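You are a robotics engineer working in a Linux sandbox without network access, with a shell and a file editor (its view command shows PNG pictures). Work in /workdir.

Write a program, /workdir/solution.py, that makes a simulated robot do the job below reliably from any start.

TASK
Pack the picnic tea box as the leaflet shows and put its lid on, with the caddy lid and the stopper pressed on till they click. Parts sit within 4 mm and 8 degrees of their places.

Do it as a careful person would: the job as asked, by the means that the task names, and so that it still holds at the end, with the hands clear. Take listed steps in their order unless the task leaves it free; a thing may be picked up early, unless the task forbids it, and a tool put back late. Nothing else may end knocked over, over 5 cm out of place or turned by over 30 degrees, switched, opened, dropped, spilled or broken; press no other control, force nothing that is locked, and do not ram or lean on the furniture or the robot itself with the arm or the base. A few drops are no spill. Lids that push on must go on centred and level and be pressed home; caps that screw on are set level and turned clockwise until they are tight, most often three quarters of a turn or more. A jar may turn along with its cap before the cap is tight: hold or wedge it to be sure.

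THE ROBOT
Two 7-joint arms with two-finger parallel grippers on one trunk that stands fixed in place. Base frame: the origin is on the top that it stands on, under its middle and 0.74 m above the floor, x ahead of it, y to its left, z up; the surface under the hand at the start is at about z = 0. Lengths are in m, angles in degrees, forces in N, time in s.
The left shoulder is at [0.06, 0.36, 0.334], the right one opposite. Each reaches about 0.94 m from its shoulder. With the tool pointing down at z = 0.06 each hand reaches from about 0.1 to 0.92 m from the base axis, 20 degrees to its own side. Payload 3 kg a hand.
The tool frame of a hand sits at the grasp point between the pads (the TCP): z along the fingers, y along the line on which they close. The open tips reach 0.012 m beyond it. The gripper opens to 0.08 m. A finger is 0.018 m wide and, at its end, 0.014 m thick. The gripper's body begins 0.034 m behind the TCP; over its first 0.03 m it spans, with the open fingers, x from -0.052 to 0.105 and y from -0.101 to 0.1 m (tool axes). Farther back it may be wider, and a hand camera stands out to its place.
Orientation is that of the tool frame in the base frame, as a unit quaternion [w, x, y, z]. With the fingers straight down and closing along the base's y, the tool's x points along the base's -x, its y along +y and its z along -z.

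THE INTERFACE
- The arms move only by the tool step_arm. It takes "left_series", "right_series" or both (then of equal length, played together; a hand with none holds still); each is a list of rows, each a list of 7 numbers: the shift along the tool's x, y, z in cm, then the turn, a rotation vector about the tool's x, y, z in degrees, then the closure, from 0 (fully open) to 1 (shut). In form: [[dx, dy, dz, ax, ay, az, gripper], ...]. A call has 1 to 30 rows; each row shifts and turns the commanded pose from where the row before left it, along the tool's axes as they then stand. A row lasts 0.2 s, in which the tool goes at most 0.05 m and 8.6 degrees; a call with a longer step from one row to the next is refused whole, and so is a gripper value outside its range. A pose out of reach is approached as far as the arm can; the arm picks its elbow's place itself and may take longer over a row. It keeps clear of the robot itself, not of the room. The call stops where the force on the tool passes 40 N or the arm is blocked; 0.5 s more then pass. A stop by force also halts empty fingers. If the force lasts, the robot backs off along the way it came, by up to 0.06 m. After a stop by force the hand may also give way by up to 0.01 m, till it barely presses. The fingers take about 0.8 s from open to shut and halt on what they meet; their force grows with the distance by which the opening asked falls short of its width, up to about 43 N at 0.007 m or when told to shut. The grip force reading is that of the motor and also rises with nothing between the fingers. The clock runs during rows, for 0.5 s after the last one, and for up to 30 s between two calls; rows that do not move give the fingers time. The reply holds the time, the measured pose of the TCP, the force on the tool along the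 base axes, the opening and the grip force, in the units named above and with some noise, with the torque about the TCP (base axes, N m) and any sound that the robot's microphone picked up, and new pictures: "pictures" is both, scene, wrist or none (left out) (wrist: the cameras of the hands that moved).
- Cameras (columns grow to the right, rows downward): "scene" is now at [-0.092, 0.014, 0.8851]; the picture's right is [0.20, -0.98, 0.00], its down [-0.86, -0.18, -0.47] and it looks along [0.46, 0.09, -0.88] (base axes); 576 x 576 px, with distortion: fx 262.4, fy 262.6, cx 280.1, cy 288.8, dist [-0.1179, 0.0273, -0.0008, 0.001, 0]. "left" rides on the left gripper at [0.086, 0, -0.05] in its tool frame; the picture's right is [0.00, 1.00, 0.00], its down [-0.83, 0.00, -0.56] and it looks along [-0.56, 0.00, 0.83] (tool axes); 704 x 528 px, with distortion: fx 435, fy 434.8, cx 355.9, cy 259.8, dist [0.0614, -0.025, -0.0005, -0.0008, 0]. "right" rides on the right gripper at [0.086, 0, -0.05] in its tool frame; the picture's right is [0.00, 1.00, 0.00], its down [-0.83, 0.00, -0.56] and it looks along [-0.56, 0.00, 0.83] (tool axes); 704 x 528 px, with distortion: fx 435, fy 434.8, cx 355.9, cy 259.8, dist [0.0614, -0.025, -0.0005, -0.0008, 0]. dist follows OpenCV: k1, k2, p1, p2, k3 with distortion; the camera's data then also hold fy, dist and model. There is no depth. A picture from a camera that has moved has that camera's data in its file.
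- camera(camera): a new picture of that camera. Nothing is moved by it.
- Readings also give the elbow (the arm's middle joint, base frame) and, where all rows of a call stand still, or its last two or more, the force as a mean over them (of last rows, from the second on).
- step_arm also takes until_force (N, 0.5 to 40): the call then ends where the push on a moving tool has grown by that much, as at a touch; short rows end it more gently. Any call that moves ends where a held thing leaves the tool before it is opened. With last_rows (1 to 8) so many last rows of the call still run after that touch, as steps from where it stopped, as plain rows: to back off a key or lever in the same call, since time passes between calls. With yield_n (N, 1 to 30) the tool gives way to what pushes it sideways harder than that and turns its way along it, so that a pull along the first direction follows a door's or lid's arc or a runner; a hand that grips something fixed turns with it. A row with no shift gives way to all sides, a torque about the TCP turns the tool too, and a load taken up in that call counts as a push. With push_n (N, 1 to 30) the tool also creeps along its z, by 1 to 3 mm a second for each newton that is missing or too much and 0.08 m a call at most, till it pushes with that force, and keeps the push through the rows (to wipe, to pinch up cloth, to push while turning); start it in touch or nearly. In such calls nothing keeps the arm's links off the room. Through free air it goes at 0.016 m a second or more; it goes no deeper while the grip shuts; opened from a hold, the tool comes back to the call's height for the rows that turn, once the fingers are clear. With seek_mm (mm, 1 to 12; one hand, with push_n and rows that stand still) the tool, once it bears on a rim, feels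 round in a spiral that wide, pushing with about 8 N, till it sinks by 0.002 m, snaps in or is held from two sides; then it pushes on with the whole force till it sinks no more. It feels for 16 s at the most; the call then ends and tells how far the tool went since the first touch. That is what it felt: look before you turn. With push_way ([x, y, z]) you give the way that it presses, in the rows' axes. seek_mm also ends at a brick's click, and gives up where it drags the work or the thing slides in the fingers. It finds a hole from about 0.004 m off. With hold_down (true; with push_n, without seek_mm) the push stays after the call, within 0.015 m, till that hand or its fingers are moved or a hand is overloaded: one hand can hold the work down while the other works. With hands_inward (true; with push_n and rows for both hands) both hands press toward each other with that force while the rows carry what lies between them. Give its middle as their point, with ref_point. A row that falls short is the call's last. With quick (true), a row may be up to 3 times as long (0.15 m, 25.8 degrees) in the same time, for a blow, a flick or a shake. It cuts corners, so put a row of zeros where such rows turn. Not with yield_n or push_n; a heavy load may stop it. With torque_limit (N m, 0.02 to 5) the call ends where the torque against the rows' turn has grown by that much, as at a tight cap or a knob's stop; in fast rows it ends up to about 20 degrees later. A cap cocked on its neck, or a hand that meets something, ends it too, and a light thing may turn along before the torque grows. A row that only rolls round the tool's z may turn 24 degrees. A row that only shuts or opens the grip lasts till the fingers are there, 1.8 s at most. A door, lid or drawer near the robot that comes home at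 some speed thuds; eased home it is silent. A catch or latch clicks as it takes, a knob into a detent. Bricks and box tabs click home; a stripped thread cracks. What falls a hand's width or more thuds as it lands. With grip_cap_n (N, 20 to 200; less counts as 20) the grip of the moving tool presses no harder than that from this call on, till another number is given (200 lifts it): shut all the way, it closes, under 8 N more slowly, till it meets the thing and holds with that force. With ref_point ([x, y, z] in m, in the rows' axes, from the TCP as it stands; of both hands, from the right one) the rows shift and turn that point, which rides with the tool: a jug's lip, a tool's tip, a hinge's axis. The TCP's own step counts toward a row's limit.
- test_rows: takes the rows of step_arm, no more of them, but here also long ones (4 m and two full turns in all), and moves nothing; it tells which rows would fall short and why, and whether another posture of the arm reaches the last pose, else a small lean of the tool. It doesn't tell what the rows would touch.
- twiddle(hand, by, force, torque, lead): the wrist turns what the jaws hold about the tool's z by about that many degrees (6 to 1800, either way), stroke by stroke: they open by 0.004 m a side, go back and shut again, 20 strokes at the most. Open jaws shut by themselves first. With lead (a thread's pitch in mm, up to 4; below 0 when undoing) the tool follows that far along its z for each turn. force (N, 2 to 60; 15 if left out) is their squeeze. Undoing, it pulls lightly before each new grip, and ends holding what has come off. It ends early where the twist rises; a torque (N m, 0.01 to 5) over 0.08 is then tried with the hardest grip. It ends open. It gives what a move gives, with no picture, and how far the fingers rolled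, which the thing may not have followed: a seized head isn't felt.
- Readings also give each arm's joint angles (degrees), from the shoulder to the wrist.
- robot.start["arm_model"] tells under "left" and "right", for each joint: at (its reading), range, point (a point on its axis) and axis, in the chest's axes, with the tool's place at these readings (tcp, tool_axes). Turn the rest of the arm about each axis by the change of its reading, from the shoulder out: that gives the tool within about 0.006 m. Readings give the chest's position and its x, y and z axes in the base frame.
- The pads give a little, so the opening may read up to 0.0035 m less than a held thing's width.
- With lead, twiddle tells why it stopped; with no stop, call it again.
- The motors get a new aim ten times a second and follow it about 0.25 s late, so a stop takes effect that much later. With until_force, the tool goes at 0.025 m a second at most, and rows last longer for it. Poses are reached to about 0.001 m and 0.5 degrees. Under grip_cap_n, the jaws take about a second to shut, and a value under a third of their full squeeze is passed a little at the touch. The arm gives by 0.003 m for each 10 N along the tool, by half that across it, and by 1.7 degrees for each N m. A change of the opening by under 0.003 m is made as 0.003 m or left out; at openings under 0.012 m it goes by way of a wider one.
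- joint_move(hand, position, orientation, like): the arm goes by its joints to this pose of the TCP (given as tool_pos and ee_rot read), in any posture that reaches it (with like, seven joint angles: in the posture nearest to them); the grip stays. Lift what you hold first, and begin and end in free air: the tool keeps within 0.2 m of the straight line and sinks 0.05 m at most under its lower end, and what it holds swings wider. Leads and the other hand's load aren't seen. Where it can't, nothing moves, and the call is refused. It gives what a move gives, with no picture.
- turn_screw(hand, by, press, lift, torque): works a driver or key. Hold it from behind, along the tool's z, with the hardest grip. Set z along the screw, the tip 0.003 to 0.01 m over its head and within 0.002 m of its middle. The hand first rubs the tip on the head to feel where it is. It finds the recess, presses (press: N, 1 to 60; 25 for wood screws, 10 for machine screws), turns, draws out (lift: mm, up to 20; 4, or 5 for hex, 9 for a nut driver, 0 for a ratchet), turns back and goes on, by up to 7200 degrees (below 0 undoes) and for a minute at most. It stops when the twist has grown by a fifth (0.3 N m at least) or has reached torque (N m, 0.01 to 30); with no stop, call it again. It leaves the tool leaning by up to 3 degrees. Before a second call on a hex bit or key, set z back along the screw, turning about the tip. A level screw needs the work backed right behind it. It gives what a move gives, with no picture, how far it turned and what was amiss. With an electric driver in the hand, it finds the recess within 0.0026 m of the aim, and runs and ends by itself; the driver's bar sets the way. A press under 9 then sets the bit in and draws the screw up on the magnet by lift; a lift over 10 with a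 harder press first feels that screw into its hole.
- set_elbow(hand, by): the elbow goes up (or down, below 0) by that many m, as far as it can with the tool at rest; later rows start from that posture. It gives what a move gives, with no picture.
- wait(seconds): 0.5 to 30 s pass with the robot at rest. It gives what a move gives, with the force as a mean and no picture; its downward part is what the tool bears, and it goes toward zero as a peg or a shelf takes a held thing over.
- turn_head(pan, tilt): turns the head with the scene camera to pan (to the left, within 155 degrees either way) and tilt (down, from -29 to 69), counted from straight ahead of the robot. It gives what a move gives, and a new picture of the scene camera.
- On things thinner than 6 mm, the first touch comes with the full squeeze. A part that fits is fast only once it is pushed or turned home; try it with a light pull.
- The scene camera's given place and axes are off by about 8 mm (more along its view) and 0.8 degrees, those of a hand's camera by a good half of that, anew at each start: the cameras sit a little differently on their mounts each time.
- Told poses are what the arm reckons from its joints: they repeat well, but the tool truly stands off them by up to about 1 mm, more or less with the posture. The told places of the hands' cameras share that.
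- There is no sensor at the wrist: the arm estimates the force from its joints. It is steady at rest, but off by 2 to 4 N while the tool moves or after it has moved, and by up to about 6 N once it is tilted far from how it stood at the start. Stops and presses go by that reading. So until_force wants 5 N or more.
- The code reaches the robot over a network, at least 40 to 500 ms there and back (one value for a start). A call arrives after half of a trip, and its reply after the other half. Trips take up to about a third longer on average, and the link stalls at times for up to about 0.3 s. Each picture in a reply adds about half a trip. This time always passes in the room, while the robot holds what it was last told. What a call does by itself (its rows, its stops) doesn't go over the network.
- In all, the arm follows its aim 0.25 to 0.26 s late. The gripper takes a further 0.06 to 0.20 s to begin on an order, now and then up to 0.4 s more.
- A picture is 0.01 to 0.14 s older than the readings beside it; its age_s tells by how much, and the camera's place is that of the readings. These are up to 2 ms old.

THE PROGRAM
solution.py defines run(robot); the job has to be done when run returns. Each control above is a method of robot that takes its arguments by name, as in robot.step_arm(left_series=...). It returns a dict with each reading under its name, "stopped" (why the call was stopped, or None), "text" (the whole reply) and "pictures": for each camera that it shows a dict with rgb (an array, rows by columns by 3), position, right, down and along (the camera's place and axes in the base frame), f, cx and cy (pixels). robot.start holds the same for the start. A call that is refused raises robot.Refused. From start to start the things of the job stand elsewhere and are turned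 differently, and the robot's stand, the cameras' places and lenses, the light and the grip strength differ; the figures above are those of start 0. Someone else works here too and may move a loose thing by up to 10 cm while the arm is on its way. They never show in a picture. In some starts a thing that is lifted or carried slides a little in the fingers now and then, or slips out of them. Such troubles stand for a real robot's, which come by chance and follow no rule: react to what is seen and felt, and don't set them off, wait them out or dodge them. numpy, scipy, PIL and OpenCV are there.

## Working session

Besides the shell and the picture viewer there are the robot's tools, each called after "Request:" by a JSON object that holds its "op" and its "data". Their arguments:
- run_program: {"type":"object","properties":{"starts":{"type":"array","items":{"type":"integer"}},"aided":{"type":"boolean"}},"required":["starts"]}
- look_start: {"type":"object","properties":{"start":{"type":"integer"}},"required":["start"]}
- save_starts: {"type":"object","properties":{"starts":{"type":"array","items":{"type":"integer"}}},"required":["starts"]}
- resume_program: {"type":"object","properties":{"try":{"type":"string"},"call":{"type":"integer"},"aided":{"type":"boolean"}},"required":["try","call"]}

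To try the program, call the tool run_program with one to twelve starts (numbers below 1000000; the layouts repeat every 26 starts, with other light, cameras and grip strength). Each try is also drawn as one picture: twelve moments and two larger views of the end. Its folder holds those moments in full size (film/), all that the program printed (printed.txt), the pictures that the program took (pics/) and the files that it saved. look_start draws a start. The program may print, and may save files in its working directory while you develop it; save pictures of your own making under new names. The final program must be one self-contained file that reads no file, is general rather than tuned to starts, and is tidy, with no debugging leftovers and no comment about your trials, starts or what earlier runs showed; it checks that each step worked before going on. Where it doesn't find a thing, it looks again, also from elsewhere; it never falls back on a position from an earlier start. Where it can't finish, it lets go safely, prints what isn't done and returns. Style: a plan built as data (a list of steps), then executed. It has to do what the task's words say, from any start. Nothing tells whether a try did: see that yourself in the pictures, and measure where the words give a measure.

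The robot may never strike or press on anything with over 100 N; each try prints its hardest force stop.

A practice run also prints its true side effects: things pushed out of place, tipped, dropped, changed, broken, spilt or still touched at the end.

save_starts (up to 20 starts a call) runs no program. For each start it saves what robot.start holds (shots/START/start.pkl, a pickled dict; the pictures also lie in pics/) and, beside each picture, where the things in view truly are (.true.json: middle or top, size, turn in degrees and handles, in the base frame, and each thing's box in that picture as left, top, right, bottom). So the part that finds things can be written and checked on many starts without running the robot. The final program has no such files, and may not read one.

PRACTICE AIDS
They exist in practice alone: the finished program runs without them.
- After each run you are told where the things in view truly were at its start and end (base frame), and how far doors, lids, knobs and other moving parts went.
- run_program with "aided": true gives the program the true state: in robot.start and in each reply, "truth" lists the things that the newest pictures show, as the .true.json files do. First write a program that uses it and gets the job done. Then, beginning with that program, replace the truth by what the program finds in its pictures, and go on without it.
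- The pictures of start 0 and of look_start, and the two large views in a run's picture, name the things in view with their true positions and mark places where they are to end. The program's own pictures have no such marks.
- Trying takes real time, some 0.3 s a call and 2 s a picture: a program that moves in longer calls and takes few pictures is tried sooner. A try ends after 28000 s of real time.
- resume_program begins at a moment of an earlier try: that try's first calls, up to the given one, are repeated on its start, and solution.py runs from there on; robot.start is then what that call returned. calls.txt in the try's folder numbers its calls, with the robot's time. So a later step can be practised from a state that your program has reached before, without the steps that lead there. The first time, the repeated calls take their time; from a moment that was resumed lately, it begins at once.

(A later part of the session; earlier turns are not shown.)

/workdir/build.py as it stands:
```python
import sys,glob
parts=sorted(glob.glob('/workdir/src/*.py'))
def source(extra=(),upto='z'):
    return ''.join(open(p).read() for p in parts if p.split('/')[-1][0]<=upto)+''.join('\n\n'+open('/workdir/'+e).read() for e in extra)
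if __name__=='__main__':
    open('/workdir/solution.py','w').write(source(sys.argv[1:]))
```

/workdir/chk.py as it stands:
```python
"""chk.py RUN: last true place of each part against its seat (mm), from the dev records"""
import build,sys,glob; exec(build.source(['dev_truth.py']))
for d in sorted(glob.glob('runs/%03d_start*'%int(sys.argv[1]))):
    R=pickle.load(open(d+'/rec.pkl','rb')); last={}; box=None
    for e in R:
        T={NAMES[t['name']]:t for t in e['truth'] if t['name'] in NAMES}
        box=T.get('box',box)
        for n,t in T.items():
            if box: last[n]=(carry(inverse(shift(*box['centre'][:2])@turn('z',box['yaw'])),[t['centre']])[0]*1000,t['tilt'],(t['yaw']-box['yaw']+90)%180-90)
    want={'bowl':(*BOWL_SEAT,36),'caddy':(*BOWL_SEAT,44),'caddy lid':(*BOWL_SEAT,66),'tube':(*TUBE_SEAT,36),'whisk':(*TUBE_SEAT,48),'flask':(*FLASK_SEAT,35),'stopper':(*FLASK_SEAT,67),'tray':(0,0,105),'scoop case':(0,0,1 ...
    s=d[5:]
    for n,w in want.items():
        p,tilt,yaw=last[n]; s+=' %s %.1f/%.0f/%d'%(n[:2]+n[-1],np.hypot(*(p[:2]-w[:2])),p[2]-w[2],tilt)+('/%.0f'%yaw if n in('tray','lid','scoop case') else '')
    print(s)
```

Request:
{"op": "run_program", "data": {"starts": [83,85,86,88,90,92,94,96], "aided": true}}

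```text
start 83: the program ran to its end; ended at 855 s after 436 calls; force stops 0; side effects: none; picture: runs/032_start83/film.png
truly, at the start (base frame, m): picnic tea box middle [0.326, -0.164, 0.046], turned -1.0 degrees; picnic tea bowl middle [0.266, -0.325, 0.029], turned 67.0 degrees; red tea caddy middle [0.48, -0.365, 0.022], turned -16.0 degrees; brown whisk tube middle [0.505, -0.201, 0.029], turned 152.0 degrees; blue sweet flask middle [0.396, -0.381, 0.028], turned -61.0 degrees; inner tea tray middle [0.486, 0.05, 0.019], turned -104.0 degrees; tea scoop case middle [0.482, -0.496, 0.008], turned 100.0 degrees; tea box lid middle [0.208, 0.084, 0.017], turned 75.0 degrees; red caddy lid middle [0.279, -0.637, 0.009], turned -127.0 degrees; straw stopper middle [0.39, -0.664, 0.009], turned -159.0 degrees; tea box leaflet middle [0.669, -0.301, 0.133], turned -90.0 degrees
truly, at the end (base frame, m): picnic tea box middle [0.327, -0.163, 0.046], turned -1.0 degrees; inner tea tray middle [0.326, -0.164, 0.105], turned 179.0 degrees; tea scoop case middle [0.327, -0.164, 0.103], turned 179.0 degrees; tea box lid middle [0.327, -0.164, 0.135], turned -1.0 degrees
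the bowl is not where it was

start 85: the program ran to its end; ended at 815 s after 411 calls; force stops 0; side effects: none; picture: runs/032_start85/film.png
truly, at the start (base frame, m): picnic tea box middle [0.381, -0.231, 0.046], turned 14.0 degrees; picnic tea bowl middle [0.293, -0.428, 0.029], turned 1.0 degrees; red tea caddy middle [0.542, -0.517, 0.022], turned -112.0 degrees; brown whisk tube middle [0.168, -0.221, 0.029], turned -148.0 degrees; picnic whisk middle [0.492, -0.426, 0.037], turned -84.0 degrees; blue sweet flask middle [0.428, -0.473, 0.028], turned 56.0 degrees; inner tea tray middle [0.384, 0.141, 0.019], turned 95.0 degrees; tea scoop case middle [0.227, -0.705, 0.008], turned -23.0 degrees; tea box lid middle [0.186, 0.029, 0.017], turned 70.0 degrees; red caddy lid middle [0.174, -0.438, 0.009], turned 49.0 degrees; straw stopper middle [0.245, -0.588, 0.009], turned -44.0 degrees; tea box leaflet middle [0.669, -0.236, 0.133], turned -92.0 degrees
truly, at the end (base frame, m): picnic tea box middle [0.382, -0.231, 0.046], turned 13.0 degrees; inner tea tray middle [0.381, -0.231, 0.105], turned 13.0 degrees; tea box lid middle [0.382, -0.231, 0.135], turned 13.0 degrees
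no hand can get at the scoop case

start 86: the program ran to its end; ended at 724 s after 359 calls; force stops 0; side effects: none; picture: runs/032_start86/film.png
truly, at the start (base frame, m): picnic tea box middle [0.282, 0.209, 0.046], turned 101.0 degrees; picnic tea bowl middle [0.351, -0.054, 0.029], turned 108.0 degrees; red tea caddy middle [0.23, -0.303, 0.022], turned -132.0 degrees; brown whisk tube middle [0.489, 0.035, 0.029], turned -76.0 degrees; picnic whisk middle [0.251, 0.03, 0.037], turned 121.0 degrees; blue sweet flask middle [0.244, -0.127, 0.028], turned -167.0 degrees; inner tea tray middle [0.5, 0.501, 0.019], turned -60.0 degrees; tea scoop case middle [0.432, 0.277, 0.008], turned -82.0 degrees; tea box lid middle [0.255, 0.47, 0.017], turned -111.0 degrees; red caddy lid middle [0.475, -0.126, 0.009], turned -157.0 degrees; straw stopper middle [0.344, -0.327, 0.009], turned -59.0 degrees; tea box leaflet middle [0.654, 0.125, 0.133], turned -91.0 degrees
truly, at the end (base frame, m): picnic tea box middle [0.281, 0.21, 0.046], turned 101.0 degrees; inner tea tray middle [0.282, 0.21, 0.105], turned -79.0 degrees; tea box lid middle [0.281, 0.211, 0.135], turned 102.0 degrees

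start 88: the program ran to its end; ended at 956 s after 458 calls; force stops 0; side effects: none; picture: runs/032_start88/film.png
truly, at the start (base frame, m): picnic tea box middle [0.42, -0.119, 0.046], turned 3.0 degrees; picnic tea bowl middle [0.343, -0.284, 0.029], turned -122.0 degrees; red tea caddy middle [0.486, -0.368, 0.022], turned 88.0 degrees; brown whisk tube middle [0.261, -0.158, 0.029], turned 144.0 degrees; picnic whisk middle [0.319, -0.429, 0.037], turned 109.0 degrees; blue sweet flask middle [0.187, -0.188, 0.028], turned -127.0 degrees; inner tea tray middle [0.56, 0.23, 0.019], turned -133.0 degrees; tea scoop case middle [0.413, -0.624, 0.008], turned -166.0 degrees; tea box lid middle [0.22, 0.101, 0.017], turned -133.0 degrees; red caddy lid middle [0.194, -0.322, 0.009], turned 160.0 degrees; straw stopper middle [0.494, -0.515, 0.009], turned 2.0 degrees; tea box leaflet middle [0.641, -0.194, 0.133], turned -90.0 degrees
truly, at the end (base frame, m): picnic tea box middle [0.421, -0.121, 0.046], turned 3.0 degrees; blue sweet flask middle [0.481, -0.146, 0.035], turned 24.0 degrees; inner tea tray middle [0.422, -0.121, 0.105], turned -178.0 degrees; tea box lid middle [0.423, -0.121, 0.135], turned -178.0 degrees; straw stopper middle [0.481, -0.146, 0.067], turned 20.0 degrees
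the flask slipped out of the fingers
no hand can get at the flask

start 90: the program ran to its end; ended at 856 s after 401 calls; force stops 0; side effects: none; picture: runs/032_start90/film.png
truly, at the start (base frame, m): picnic tea box middle [0.437, 0.128, 0.046], turned 179.0 degrees; picnic tea bowl middle [0.223, -0.079, 0.029], turned 121.0 degrees; red tea caddy middle [0.427, -0.153, 0.022], turned -138.0 degrees; brown whisk tube middle [0.546, -0.016, 0.029], turned 178.0 degrees; picnic whisk middle [0.347, -0.203, 0.037], turned -4.0 degrees; blue sweet flask middle [0.3, -0.329, 0.028], turned -104.0 degrees; inner tea tray middle [0.413, 0.332, 0.019], turned -170.0 degrees; tea scoop case middle [0.396, -0.006, 0.008], turned 160.0 degrees; tea box lid middle [0.155, 0.145, 0.017], turned -73.0 degrees; red caddy lid middle [0.376, -0.282, 0.009], turned 12.0 degrees; straw stopper middle [0.426, -0.428, 0.009], turned -38.0 degrees; tea box leaflet middle [0.689, -0.05, 0.133], turned -90.0 degrees
truly, at the end (base frame, m): picnic tea box middle [0.437, 0.13, 0.046], turned 178.0 degrees; inner tea tray middle [0.438, 0.131, 0.105], turned 178.0 degrees; tea scoop case middle [0.439, 0.131, 0.103], turned 178.0 degrees; tea box lid middle [0.439, 0.131, 0.135], turned 178.0 degrees
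the stopper did not click

start 92: the program ran to its end; ended at 908 s after 448 calls; force stops 0; side effects: none; picture: runs/032_start92/film.png
truly, at the start (base frame, m): picnic tea box middle [0.347, -0.191, 0.046], turned -9.0 degrees; picnic tea bowl middle [0.373, -0.413, 0.029], turned -176.0 degrees; red tea caddy middle [0.538, -0.374, 0.022], turned -101.0 degrees; brown whisk tube middle [0.189, -0.65, 0.029], turned 130.0 degrees; picnic whisk middle [0.424, -0.541, 0.037], turned -159.0 degrees; blue sweet flask middle [0.101, -0.504, 0.028], turned -131.0 degrees; inner tea tray middle [0.514, 0.137, 0.019], turned -66.0 degrees; tea scoop case middle [0.579, -0.563, 0.008], turned 108.0 degrees; tea box lid middle [0.236, 0.074, 0.017], turned -120.0 degrees; red caddy lid middle [0.187, -0.289, 0.009], turned -19.0 degrees; straw stopper middle [0.242, -0.524, 0.009], turned 108.0 degrees; tea box leaflet middle [0.689, -0.25, 0.133], turned -90.0 degrees
truly, at the end (base frame, m): picnic tea box middle [0.351, -0.159, 0.046], turned -7.0 degrees; picnic tea bowl middle [0.311, -0.154, 0.036], turned 88.0 degrees; red tea caddy middle [0.311, -0.154, 0.044], turned -65.0 degrees; brown whisk tube middle [0.41, -0.134, 0.036], turned 62.0 degrees; picnic whisk middle [0.41, -0.134, 0.048], turned -92.0 degrees; blue sweet flask middle [0.405, -0.192, 0.035], turned -45.0 degrees; inner tea tray middle [0.35, -0.158, 0.105], turned 173.0 degrees; tea scoop case middle [0.348, -0.157, 0.103], turned 173.0 degrees; tea box lid middle [0.35, -0.158, 0.135], turned 173.0 degrees; red caddy lid middle [0.311, -0.154, 0.066], turned -25.0 degrees; straw stopper middle [0.405, -0.192, 0.067], turned 53.0 degrees
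no hand can get at the caddy lid
no hand can get at the caddy lid

start 94: the program ran to its end; ended at 875 s after 392 calls; force stops 0; side effects: none; picture: runs/032_start94/film.png
truly, at the start (base frame, m): picnic tea box middle [0.19, 0.153, 0.046], turned -155.0 degrees; picnic tea bowl middle [0.308, -0.104, 0.029], turned 106.0 degrees; red tea caddy middle [0.192, -0.19, 0.022], turned 94.0 degrees; brown whisk tube middle [0.566, -0.309, 0.029], turned -98.0 degrees; picnic whisk middle [0.193, -0.254, 0.037], turned 140.0 degrees; blue sweet flask middle [0.355, -0.222, 0.028], turned -22.0 degrees; inner tea tray middle [0.448, 0.137, 0.019], turned -78.0 degrees; tea scoop case middle [0.441, -0.114, 0.008], turned -74.0 degrees; tea box lid middle [0.342, 0.473, 0.017], turned 3.0 degrees; red caddy lid middle [0.146, -0.067, 0.009], turned 66.0 degrees; straw stopper middle [0.467, -0.246, 0.009], turned -66.0 degrees; tea box leaflet middle [0.689, 0.05, 0.133], turned -90.0 degrees
truly, at the end (base frame, m): picnic tea box middle [0.19, 0.153, 0.046], turned -155.0 degrees; inner tea tray middle [0.19, 0.153, 0.105], turned -155.0 degrees; tea box lid middle [0.19, 0.152, 0.135], turned 25.0 degrees
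no hand can get at the place of the flask
the lid does not go into its place

start 96: the program ran to its end; ended at 843 s after 419 calls; force stops 0; side effects: none; picture: runs/032_start96/film.png
truly, at the start (base frame, m): picnic tea box middle [0.288, 0.093, 0.046], turned 7.0 degrees; picnic tea bowl middle [0.282, -0.063, 0.029], turned -83.0 degrees; red tea caddy middle [0.391, -0.223, 0.022], turned -168.0 degrees; brown whisk tube middle [0.082, -0.141, 0.029], turned -147.0 degrees; picnic whisk middle [0.234, -0.346, 0.037], turned 34.0 degrees; blue sweet flask middle [0.489, -0.26, 0.028], turned 170.0 degrees; inner tea tray middle [0.581, 0.332, 0.019], turned -2.0 degrees; tea scoop case middle [0.452, -0.109, 0.008], turned -145.0 degrees; tea box lid middle [0.302, 0.348, 0.017], turned 23.0 degrees; red caddy lid middle [0.098, 0.068, 0.009], turned 1.0 degrees; straw stopper middle [0.385, -0.361, 0.009], turned 1.0 degrees; tea box leaflet middle [0.663, 0.024, 0.133], turned -95.0 degrees
truly, at the end (base frame, m): picnic tea box middle [0.287, 0.091, 0.046], turned 6.0 degrees; inner tea tray middle [0.287, 0.09, 0.105], turned -174.0 degrees; tea scoop case middle [0.287, 0.091, 0.103], turned -174.0 degrees; tea box lid middle [0.287, 0.091, 0.135], turned 6.0 degrees
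the right hand fell short
the left hand fell short
the left hand fell short
```

```bash
cd /workdir; python chk.py 32; python cad.py 32
```

```text
032_start83 bol 1.2/0/0 cay 1.2/0/0 cad 1.2/0/0 tue 0.5/0/0 whk 1.5/0/0 flk 0.5/0/0 str 0.5/0/0 try 1.4/0/0/0 sce 1.0/0/0/0 lid 1.0/0/0/0
032_start85 bol 1.0/0/0 cay 0.0/0/0 cad 0.0/0/0 tue 0.6/0/0 whk 0.6/0/0 flk 1.5/0/0 str 1.3/0/0 try 1.0/0/0/0 sce 0.0/1/0/0 lid 0.0/0/0/0
032_start86 bol 1.4/0/0 cay 0.5/0/0 cad 0.5/0/0 tue 1.1/0/0 whk 1.1/0/0 flk 0.8/0/0 str 0.8/0/0 try 1.0/0/0/0 sce 1.0/0/0/1 lid 1.0/0/0/1
032_start88 bol 1.3/0/0 cay 1.3/0/0 cad 1.3/0/0 tue 1.2/0/0 whk 1.2/0/0 flk 1.1/0/0 str 1.1/0/0 try 1.0/0/0/-1 sce 2.2/0/0/-1 lid 2.0/0/0/-1
032_start90 bol 1.4/0/0 cay 1.4/0/0 cad 1.4/0/0 tue 1.4/0/0 whk 1.0/0/0 flk 2.0/0/0 str 2.0/0/0 try 1.4/0/0/0 sce 2.2/0/0/0 lid 2.2/0/0/0
032_start92 bol 0.3/0/0 cay 0.3/0/0 cad 0.3/0/0 tue 2.7/0/0 whk 2.7/0/0 flk 2.9/0/0 str 2.9/0/0 try 1.4/0/0/0 sce 3.6/0/0/0 lid 1.4/0/0/0
032_start94 bol 0.8/0/0 cay 0.8/0/0 cad 0.8/0/0 tue 1.7/0/0 whk 2.6/0/0 flk 2.2/0/0 str 2.2/0/0 try 0.0/0/0/0 sce 1.4/0/0/0 lid 1.0/0/0/0
032_start96 bol 0.8/0/0 cay 0.8/0/0 cad 0.8/0/0 tue 1.9/0/0 whk 2.8/0/0 flk 1.3/0/0 str 1.3/0/0 try 1.0/0/0/0 sce 0.0/0/0/0 lid 0.0/0/0/0
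032_start83 bowl [-0.0 +0.3] caddy [-0.0 +1.3] 1.0 | after lid: bowl [-1.0 -0.7] caddy [+1.0 -0.7] box 1.2 bowl 2.0
032_start85 bowl [+0.5 -1.5] caddy [-0.7 -2.2] 1.4 | after lid: bowl [-0.2 -1.0] caddy [-0.0 +0.0] box 0.0 bowl 1.0
032_start86 bowl [-0.0 -1.4] caddy [-0.2 -2.4] 1.0 | after lid: bowl [-0.0 -1.4] caddy [+0.2 -0.4] box 0.5 bowl 1.0
032_start88 bowl [+0.8 -3.0] caddy [+0.8 -2.0] 1.0 | after lid: bowl [+0.9 -1.0] caddy [+0.9 -1.0] box 1.3 bowl 0.0
032_start90 bowl [+0.0 -0.7] caddy [+0.0 -0.7] 0.0 | after lid: bowl [+0.0 -1.4] caddy [+0.0 -1.4] box 1.4 bowl 0.0
032_start92 bowl [-0.3 +0.1] caddy [-1.2 -1.0] 1.4 | after lid: bowl [-0.3 +0.1] caddy [-0.3 +0.1] box 0.3 bowl 0.0
032_start94 bowl [-0.3 +1.1] caddy [+0.2 -0.2] 1.4 | after lid: bowl [-0.7 +0.2] caddy [-0.7 +0.2] box 0.8 bowl 0.0
032_start96 bowl [-1.3 +0.0] caddy [-0.3 -0.1] 1.0 | after lid: bowl [-0.3 -0.8] caddy [-0.3 -0.8] box 0.8 bowl 0.0
bowl, caddy, caddy-bowl | the same after lid: mean [+1.2 +1.4 +1.0 +1.0 +0.8 +0.5] max [+3.1 +2.4 +1.4 +1.4 +1.4 +2.0]
```

```bash
cd /workdir; ls; ls bak; wc -l src/*.py; cat build.py
```

```text
bak
build.py
cad.py
chk.py
ctx
d7
data.py
dev_exp.py
dev_log.py
dev_probe.py
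dev_truth.py
e1.py
ed.py
ex6.py
fake.py
kin0.py
lay.py
lg
lib0.py
meas.py
meas2.py
meas4.py
mont.py
old
pics
runs
rv.py
shots
simall
solution.py
src
start0
t1.py
t2.py
t3.py
t4.py
t_cal.py
t_cal2.py
t_cal3.py
t_find.py
t_fing.py
t_fing2.py
t_hold.py
t_lidded.py
t_looks.py
t_looks2.py
t_map.py
t_pal.py
t_plan.py
t_prof.py
t_prof2.py
t_see.py
t_sim.py
t_tmp.py
t_tmp2.py
t_tmp3.py
t_tube.py
t_tube2.py
t_tube3.py
t_tube4.py
t_tube5.py
t_tube6.py
t_tube7.py
t_why.py
tmp
ver.py
vis.py
final_v23.py
src0
v12
v13
v15
v16
v19
v20exp
v22
v23
   93 src/a_head.py
  192 src/b_shapes.py
  122 src/c_chain.py
  178 src/e_vision.py
  112 src/e_zfind.py
  292 src/f_arm.py
  137 src/g_bench.py
  159 src/h_grasp.py
  342 src/i_skills.py
   27 src/j_plan.py
 1654 total
import sys,glob
parts=sorted(glob.glob('/workdir/src/*.py'))
def source(extra=(),upto='z'):
    return ''.join(open(p).read() for p in parts if p.split('/')[-1][0]<=upto)+''.join('\n\n'+open('/workdir/'+e).read() for e in extra)
if __name__=='__main__':
    open('/workdir/solution.py','w').write(source(sys.argv[1:]))
```

```bash
cd /workdir; mkdir -p bak/v24; cp src/*.py bak/v24/; python build.py; cp solution.py bak/final_v24.py; md5sum solution.py; python -m pyflakes solution.py 2>/dev/null; sed -n 1,420p solution.py
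```

```text
0ebe05f18dced6bbc5f1978c99b95df3  solution.py
"""Packs the picnic tea box in the order of its leaflet and puts the lid on.

The parts are found with the hand cameras, by fitting solid models of them to the pictures.
Hand, grasp and arm posture are chosen for each part from what is in reach and clear.
Poses are 4 x 4 matrices in the base frame; lengths are in m and angles in degrees, except
for joint angles (radians) and the tables that are marked as being in mm.
"""
import re
from collections import Counter
from contextlib import contextmanager, suppress
from copy import copy
from dataclasses import dataclass
from heapq import heappop, heappush
from itertools import accumulate, product
from operator import attrgetter, itemgetter

import cv2
import numpy as np
from scipy.ndimage import gaussian_filter1d
from scipy.optimize import least_squares
from scipy.spatial.transform import Rotation

MM = 1e-3


class Setback(Exception):
    """Something did not work out; the step may be tried again."""


class Lost(Setback):
    """A thing is not where it was thought to be."""

    def __init__(self, thing, message):
        super().__init__(message)
        self.thing = thing


# ---------------------------------------------------------------- poses

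def shift(x=0.0, y=0.0, z=0.0):
    """A translation; arrays give a stack of them."""
    offset = np.stack(np.broadcast_arrays(x, y, z), -1)
    pose = np.tile(np.eye(4), offset.shape[:-1] + (1, 1))
    pose[..., :3, 3] = offset
    return pose


def turn(axis, degrees):
    """A rotation about 'x', 'y' or 'z'; an array of angles gives a stack of them."""
    angle = np.radians(degrees)
    i, j = {"x": (1, 2), "y": (2, 0), "z": (0, 1)}[axis]
    pose = np.tile(np.eye(4), np.shape(angle) + (1, 1))
    pose[..., i, i] = pose[..., j, j] = np.cos(angle)
    pose[..., j, i] = np.sin(angle)
    pose[..., i, j] = -np.sin(angle)
    return pose


def twist(offsets):
    """The small motion given by a translation and a rotation vector (radians)."""
    pose = shift(*offsets[:3])
    pose[:3, :3] = cv2.Rodrigues(np.asarray(offsets[3:6], float))[0]
    return pose


def rotation_vector(pose):
    return Rotation.from_matrix(pose[..., :3, :3]).as_rotvec()


def carry(pose, points):
    """Points of a pose's own frame, in the frame that the pose is given in."""
    return np.asarray(points) @ pose[..., :3, :3].swapaxes(-1, -2) + pose[..., None, :3, 3]


def unit(vectors):
    return vectors / np.maximum(np.linalg.norm(vectors, axis=-1, keepdims=True), 1e-12)


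def angle_between(a, b):
    return np.degrees(np.arccos(np.clip((unit(a) * unit(b)).sum(-1), -1, 1)))


def heading(vector):
    return np.degrees(np.arctan2(vector[..., 1], vector[..., 0]))


def about(point, motion):
    """A motion made about the given point instead of the origin."""
    return shift(*point) @ motion @ shift(*-np.asarray(point))


inverse = np.linalg.inv
UP = np.array([0.0, 0.0, 1.0])


# ---------------------------------------------------------------- the things and their shapes

# What each material looks like from above, beside a table of the first colour.
COLOURS = {"table": (85, 59, 41), "wood": (195, 162, 122), "bamboo": (190, 155, 95), "tines": (112, 85, 48),
           "glaze": (145, 125, 98), "clay": (48, 30, 20), "brown": (125, 68, 33), "dark": (8, 6, 5),
           "handle": (64, 36, 25), "purple": (30, 15, 28), "recess": (70, 48, 30), "red": (122, 19, 15),
           "green": (92, 125, 52), "blue": (72, 90, 115), "white": (245, 235, 232),
           "pad": (42, 40, 42), "plate": (235, 235, 235), "shank": (200, 200, 200)}
MATERIALS = list(COLOURS)
OF_THE_HAND = MATERIALS.index("pad")


class Loft:
    """A body with a round or many-sided section, stretched along its x by twice `stretch` (mm).

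    Its profile has rows (radius, height, material from here on), in mm, and runs from the middle
    of the underside up the outside to the middle of the top or of the hollow.
    """

    def __init__(self, profile, sides=36, stretch=0.0, at=np.eye(4)):
        self.profile = np.array([row[:2] for row in profile]) * MM
        self.sides, self.stretch, self.at = sides, stretch * MM, at
        angles = (np.arange(sides) + 0.5) * 2 * np.pi / sides
        ways = np.stack([np.cos(angles), np.sin(angles), 0 * angles], 1) / np.cos(np.pi / sides)
        rings = carry(at, [r * ways + np.sign(ways) * [self.stretch, 0, 0] + z * UP for r, z in self.profile])
        after = np.roll(rings, -1, 1)
        self.quads = np.stack([rings[:-1], after[:-1], after[1:], rings[1:]], 2).reshape(-1, 4, 3)
        self.spacing = np.clip(np.linalg.norm(np.ptp(rings, axis=(0, 1))) / 20, 2 * MM, 5 * MM)
        bands = list(accumulate(profile[:-1], lambda last, row: row[2] if row[2:] else last, initial=""))
        self.materials = np.repeat([MATERIALS.index(name) for name in bands[1:]], sides)
        faces = np.arange(len(self.quads)).reshape(-1, sides)
        self.edges = [(self.quads[a, 2], self.quads[a, corner], a, b)
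                      for corner, own, next_to in ((1, faces, np.roll(faces, -1, 1)), (3, faces[:-1], faces[1:]))
                      for a, b in zip(own.ravel(), next_to.ravel())]

    def gap(self, points):
        """The points' distances from the body, below zero inside it."""
        x, y, z = carry(inverse(self.at), points).T
        radius = np.maximum(np.abs(x) - self.stretch, np.abs(y)) if self.sides == 4 else np.hypot(x, y)
        r, z = radius[:, None] - self.profile[:-1, 0], z[:, None] - self.profile[:-1, 1]
        dr, dz = np.diff(self.profile, axis=0).T
        share = np.clip((r * dr + z * dz) / (dr * dr + dz * dz), 0, 1)
        crossings = ((z > 0) != (z > dz)) & ((r * dz - z * dr) * dz < 0)
        return np.hypot(r - share * dr, z - share * dz).min(1) * np.where(crossings.sum(1) % 2, -1, 1)


def slab(length, width, foot, top, material, at=np.eye(4)):
    return Loft([(0, foot, material), (width / 2, foot), (width / 2, top), (0, top)], 4, (length - width) / 2, at)


def spot(x, y, z, radius, material):
    return Loft([(radius, z, material), (radius, z + 0.1), (0, z + 0.1)], at=shift(x * MM, y * MM))


class Thing:
    """A rigid thing with its lofts, its pose (the last one, while it is not known) and what rides on it.

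    It looks the same when it is turned about its z by any of `spins`, and can rest at any of `tilts`.
    Gaps to it count from `berth` outside it.
    """
    FAR = 0.05

    def __init__(self, name, *lofts, spins=(0,), tilts=(0,), pose=None):
        self.name, self.lofts, self.spins, self.tilts = name, lofts, turn("z", np.array(spins, float)), tilts
        self.pose, self.known, self.berth = pose, pose is not None, 0.0
        self.holder, self.riders = None, []
        self.quads = np.vstack([loft.quads for loft in lofts])
        self.materials = np.hstack([loft.materials for loft in lofts])
        self.normals = unit(np.cross(self.quads[:, 2] - self.quads[:, 0], self.quads[:, 3] - self.quads[:, 1]))
        firsts = accumulate((len(loft.quads) for loft in lofts), initial=0)
        marks = [(a + (b - a) * (k + 0.5) / count, unit(b - a), (first + face, first + neighbour))
                 for loft, first in zip(lofts, firsts) for a, b, face, neighbour in loft.edges
                 for count in [int(np.ceil(np.linalg.norm(b - a) / loft.spacing))] for k in range(count)]
        self.points, self.tangents, self.sides = map(np.array, zip(*marks))
        self.low, self.high = self.quads.min((0, 1)), self.quads.max((0, 1))
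        self.middle, self.size = (self.low + self.high) / 2, np.linalg.norm(self.high - self.low)

    def __str__(self):
        return self.name

    @property
    def centre(self):
        return carry(self.pose, [self.middle])[0]

    @property
    def upright(self):
        return self.pose[2, 2] > 0.9

    @property
    def spins_freely(self):
        return abs(self.pose[2, 2]) > 0.9 and len(self.spins) == len(ROUND)

    @property
    def upright_spins(self):
        """Those of its spins that turn it about the vertical."""
        return self.spins if self.upright or self.spins_freely else self.spins[:1]

    def heights(self, pose):
        """The heights of its lowest and highest points at a pose."""
        heights = carry(pose, self.points)[:, 2]
        return heights.min(), heights.max()

    def at(self, pose):
        """A stand-in for it at another pose."""
        twin = copy(self)
        twin.pose = pose
        return twin

    def move(self, pose, known=True):
        for rider in self.riders:
            rider.move(pose @ inverse(self.pose) @ rider.pose, known)
        self.pose, self.known = pose, known

    def ride(self, holder):
        """From now on it moves with a holder, or with none."""
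        if self.holder:
            self.holder.riders.remove(self)
        if holder:
            holder.riders.append(self)
        self.holder = holder

    def rests(self, tilts):
        """Its poses on the table at the given tilts, in steps of yaw, with its middle over the origin."""
        poses = [turn("z", yaw) @ turn("y", tilt) @ shift(*-self.middle) for tilt in tilts
                 for yaw in range(0, 360 if tilt % 180 else 360 // len(self.spins), 10 if self.size > 0.16 else 30)]
        return [shift(z=-self.heights(pose)[0]) @ pose for pose in poses]

    def balls(self, pose):
        """Balls that roughly cover it at a pose."""
        cells = np.unique(np.round(carry(pose, self.points) / 0.012), axis=0)
        return np.hstack([cells * 0.012, np.full((len(cells), 1), 0.006)])

    def gap(self, balls):
        """The least gap to a set of balls (or to each of a stack of sets), FAR at most."""
        points, radii = carry(inverse(self.pose), balls[..., :3]), balls[..., 3] + self.berth
        near = (np.abs(points - self.middle) - self.high + self.middle).max(-1) < radii + self.FAR
        gaps = np.full(radii.shape, self.FAR)
        gaps[near] = np.min([loft.gap(points[near]) for loft in self.lofts], axis=0) - radii[near]
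        return gaps.min(-1)


def gap_to(things, balls):
    return np.min([thing.gap(balls) for thing in things], axis=0)


ROUND, BOTH_WAYS = range(0, 360, 15), (0, 180)
BOX_FLOOR = 7
BOWL_SEAT, TUBE_SEAT, FLASK_SEAT = (-40, 0), (58, 31), (58, -29)


def catalogue():
    """All that stands on the table, each with its origin in the middle of its underside."""
    along_x = shift(0, 0, 7.5 * MM) @ turn("y", 90)
    plug = [(0, 0, "wood"), (62, 0), (62, 6), (70, 6)]
    things = [
        Thing("box", Loft([(0, 0, "wood"), (70, 0), (70, 92), (63, 92), (63, 14, "purple"), (0, 14)], 4, 32.5),
              spot(*BOWL_SEAT, 14, 24, "recess"), spot(*TUBE_SEAT, 14, 20, "recess"),
              spot(*FLASK_SEAT, 14, 21, "recess")),
        Thing("lid", Loft(plug + [(70, 14), (0, 14)], 4, 32.5), slab(79, 13, 14, 33.6, "handle"), spins=BOTH_WAYS),
        Thing("tray", Loft(plug + [(70, 38), (63, 38), (63, 10), (0, 10)], 4, 32.5),
              *[slab(13.6, 8, 10, 20, "purple", shift(x * MM, y * MM) @ turn("z", 90))
                for x, y in product((-60, 60), (-15, 15))], spins=BOTH_WAYS),
        Thing("bowl", Loft([(0, 0, "clay"), (24.5, 0), (24.5, 6), (36, 11), (44.5, 21), (49, 35), (50.6, 56.5),
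                            (49, 58.5, "glaze"), (47.5, 57.5), (46.7, 55), (45.5, 38), (41, 24), (34, 17), (23, 16),
                            (0, 16)]), spins=ROUND),
        Thing("scoop case", Loft([(0, -80, "bamboo"), (7.6, -80), (7.6, -47, "purple"), (7.6, -43, "bamboo"),
                                  (7.6, 43, "purple"), (7.6, 47, "bamboo"), (7.6, 80), (0, 80)], 8, at=along_x),
              spins=BOTH_WAYS),
        Thing("stand", slab(44, 44, 0, 18, "wood"), spot(0, 0, 18, 6.5, "dark"), spins=range(0, 360, 90)),
        Thing("caddy", Loft([(0, 0, "red"), (19, 0), (22, 5.5), (23.2, 31), (22, 33), (20, 33.8, "dark"), (20, 40.3),
                             (18, 44), (17.2, 41, "green"), (0, 41)]), spins=ROUND, tilts=(0, 90, 180)),
        Thing("caddy lid", Loft([(0, 0, "red"), (23, 0), (23, 10), (21.1, 17), (0, 18.7)]), spins=ROUND),
        Thing("flask", Loft([(0, 0, "blue"), (18.3, 0), (19.5, 8), (20.9, 29.5), (17.9, 38.8), (10.5, 43.5),
                             (10.5, 56.3), (7.3, 56.3), (6.3, 54.2, "dark"), (6, 40), (0, 40)]),
              spins=ROUND, tilts=(0, 90)),
        Thing("whisk", Loft([(0, 0, "tines"), (13, 0), (15, 7), (15, 18), (10.2, 35.6, "clay"), (10.2, 39),
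                             (8.6, 39.5, "bamboo"), (8.6, 73), (7.8, 74.5), (0, 74.5)]), spins=ROUND, tilts=(0, 97)),
        Thing("tube", Loft([(0, 0, "brown"), (20.2, 0), (20.2, 58.4, "table"), (18.1, 58.4, "dark"), (18.1, 3),
                            (0, 3)]), spins=ROUND, tilts=(0, 90, 180)),
        Thing("stopper", Loft([(0, 0, "bamboo"), (4, 0), (5.7, 2), (5.7, 11), (8.5, 11), (8.5, 14.6, "red"),
                               (8.5, 16.4, "bamboo"), (8.5, 26), (6, 29), (0, 29)]), spins=ROUND, tilts=(90,)),
        Thing("leaflet", slab(420, 297, -4, 0, "white", turn("x", 64) @ shift(0, 0.1485)))]
    return {thing.name: thing for thing in things}


def fixtures():
    """The wall behind the table and the mast of the head."""
    return [Thing("wall", slab(2400, 100, 0, 1200, "table"), pose=shift(0.79) @ turn("z", 90)),
            Thing("mast", slab(150, 80, 0, 160, "pad"), pose=shift(-0.06)),
            Thing("pole", slab(100, 100, 0, 1000, "pad"), pose=shift(-0.09))]


# ---------------------------------------------------------------- the arms' geometry

LINKS = [turn("x", tip) @ shift(a, 0, d) for a, d, tip in
         [(0, 0, 0), (0, 0, -90), (0, 0.316, 90), (0.0825, 0, 90), (-0.0825, 0.384, -90), (0, 0, 90),
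          (0.088, 0, 90)]]
TOOL = shift(0, 0, 0.207) @ turn("z", 180)

# Balls (x, y, z, radius; mm) that cover links 1 to 6, each in its link's frame.
LINK_BALLS = [np.array(balls) * MM for balls in (
    [(0, 0, -120, 60), (0, -40, -70, 55), (0, -30, 0, 60), (0, -80, 0, 58)],
    [(0, 0, 30, 60), (0, 0, 80, 58), (0, -70, 40, 55), (0, -120, 0, 60), (0, -170, 0, 60)],
    [(0, 0, -100, 60), (40, 30, -40, 58), (80, 60, 0, 55), (80, 20, 0, 55)],
    [(0, 0, 20, 55), (0, 0, 60, 55), (-45, 40, 30, 58), (-80, 100, 0, 58)],
    [(0, 0, -220, 58), (0, 40, -180, 48), (0, 80, -130, 32), (0, 90, -80, 32), (0, 85, 0, 48), (0, 35, 0, 50)],
    [(0, 0, 5, 50), (45, 10, 0, 50), (88, 35, 0, 48), (88, -15, 0, 48)])]
UPPER_ARM, FOREARM, WRIST = slice(0, 9), slice(15, 20), slice(20, None)

# The gripper's body, the case on its back and its camera, in the tool frame.
PALM_BALLS = MM * np.array(
    [(x, y, -42, 8) for x in (-13, 13) for y in np.linspace(-94, 94, 15)]
    + [(x, y, -78, 20) for x in (-11, 11) for y in np.linspace(-84, 84, 7)]
    + [(-44, y, z, 9) for y in (-22, 0, 22) for z in (-55, -75)]
    + [(0, 0, -125, 47), (0, 65, -115, 30), (0, -65, -115, 30), (96, 0, -66, 21), (60, 0, -83, 12)])


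def finger_balls(opening):
    finger = MM * np.array([(-4, 7, 7, 5), (4, 7, 7, 5), (0, 7, -2, 9), (0, 15, -22, 11)])
    finger[:, 1] += opening / 2
    return np.vstack([finger, finger * [1, -1, 1, 1]])


def hand_balls(opening):
    return np.vstack([PALM_BALLS, finger_balls(opening)])


def placed_balls(pose, balls):
    centres = carry(pose, balls[:, :3])
    return np.concatenate([centres, np.broadcast_to(balls[:, 3:], centres.shape[:-1] + (1,))], -1)


def gap_between(balls, others):
    """The least gap between two sets of balls."""
    a, b = balls[..., :3], others[..., :3]
    squares = (a * a).sum(-1)[..., None] + (b * b).sum(-1)[..., None, :] - 2 * a @ b.swapaxes(-1, -2)
    return (np.sqrt(np.maximum(squares, 0)) - balls[..., 3:] - others[..., None, :, 3]).min((-1, -2))


class Chain:
    """Kinematics of one arm. Its joint vectors count alike for both arms; readings are mirrored."""

    def __init__(self, model, chest):
        self.side = np.sign(model["axis"][0][2])
        self.shoulder = np.add(chest, model["point"][0])
        self.signs = np.array([self.side, 1, self.side, -1, self.side, -1, self.side])
        self.zeros = np.array([0, 0, 0, 0, 0, 180.0, 0])
        self.low, self.high = np.sort(self.joints(np.transpose(model["range"])), axis=0)
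        self.foot = Thing("foot", Loft([(0, 0, "white"), (74, 0), (74, 70), (62, 80), (62, 200), (0, 200)], 16),
                          slab(180, 140, 0, 110, "white", shift(-0.085) @ turn("z", 90)),
                          slab(200, 170, 0, 20, "white", shift(-0.07) @ turn("z", 90)),
                          pose=shift(*self.shoulder[:2]))

    def joints(self, readings):
        return np.radians(self.signs * readings + self.zeros)

    def readings(self, joints):
        return (np.degrees(joints) - self.zeros) * self.signs

    def frames(self, joints):
        """The frames of the seven links and of the tool."""
        frames = [shift(*self.shoulder)]
        for k, link in enumerate(LINKS):
            frames.append(frames[-1] @ link @ turn("z", np.degrees(joints[..., k])))
        return np.stack(frames[1:] + [frames[-1] @ TOOL], -3)

    def tool(self, joints):
        return self.frames(joints)[..., 7, :, :]

    def balls(self, joints):
        frames = self.frames(joints)
        return np.concatenate([placed_balls(frames[..., k, :, :], balls) for k, balls in enumerate(LINK_BALLS)], -2)

    def slack(self, joints):
        """Degrees left to the nearest joint's end."""
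        return np.degrees(np.minimum(joints - self.low, self.high - joints).min(-1))

    def follow(self, poses, joints, rounds=8, keep_elbow=False):
        """Joint vectors for a stack of poses, close to the given ones, and which of them fit."""
        joints = joints.copy()
        for _ in range(rounds):
            frames = self.frames(joints)
            tool, axes = frames[:, 7], frames[:, :7, :3, 2]
            spin = rotation_vector(poses[:, :3, :3] @ tool[:, :3, :3].swapaxes(1, 2))
            error = np.hstack([poses[:, :3, 3] - tool[:, :3, 3], 0.3 * spin])
            rates = np.dstack([np.cross(axes, tool[:, None, :3, 3] - frames[:, :7, :3, 3]), 0.3 * axes])
            if keep_elbow:
                rates[:, 2] = 0
            step = (rates @ np.linalg.solve(rates.swapaxes(1, 2) @ rates + 1e-4 * np.eye(6), error[..., None]))[..., 0]
            joints += step / np.maximum(np.abs(step).max(1, keepdims=True) / 0.4, 1)
            joints[:, 3] = np.clip(joints[:, 3], -3.3, -0.5)
        return joints, np.linalg.norm(error, axis=1) < 0.5 * MM

    def reach(self, poses, elbow):
        """Joint vectors with the elbow up and swung aside by the given angles, and which of them fit."""
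        way = poses[:, :3, 2]
        wrist = poses[:, :3, 3] - 0.207 * way - self.shoulder
        outward = unit(wrist * [1, 1, 0])
        across = np.cross(UP, outward)
        offset = unit(np.cross(way, across))
        wrist -= 0.088 * offset
        span = np.clip(np.linalg.norm(wrist, axis=1), 0.2, 0.7)  # The first guess solves shoulder, elbow and wrist.
        slant = np.arctan2((wrist * outward).sum(1), wrist[:, 2])
        lift = slant - np.arccos((span ** 2 - 0.0476) / (0.6532 * span)) - 0.255
        bend = np.arccos((0.261 - span ** 2) / 0.2566) - 3.608
        pitch = np.arctan2((way * outward).sum(1), -way[:, 2])
        roll = np.arctan2((poses[:, :3, 1] * offset).sum(1), -(poses[:, :3, 0] * offset).sum(1))
        guess = np.stack([np.radians(heading(outward)) - elbow * np.cos(lift), lift, elbow, bend, 0 * bend,
                          np.minimum(lift - bend + pitch, 3.0), roll], 1)
        joints, fits = self.follow(poses, guess, 16, keep_elbow=True)
        middle = (self.low + self.high) / 2
        return (joints - middle + np.pi) % (2 * np.pi) - np.pi + middle, fits


# ---------------------------------------------------------------- seeing

PALETTE = np.array(list(COLOURS.values()), float)
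LENS = shift(0.086, 0, -0.05) @ turn("y", -34.24) @ turn("z", 90)
DARKNESS = 12.0


def finger_things(tool, opening):
    """The white plates at the fingers' tips, and the rest of the fingers."""
    sides = [turn("z", yaw) @ shift(0, opening / 2) for yaw in BOTH_WAYS]
    plates = [slab(18.2, 5, -5.4, 9.6, "plate", side @ shift(0, 11.7 * MM)) for side in sides]
```

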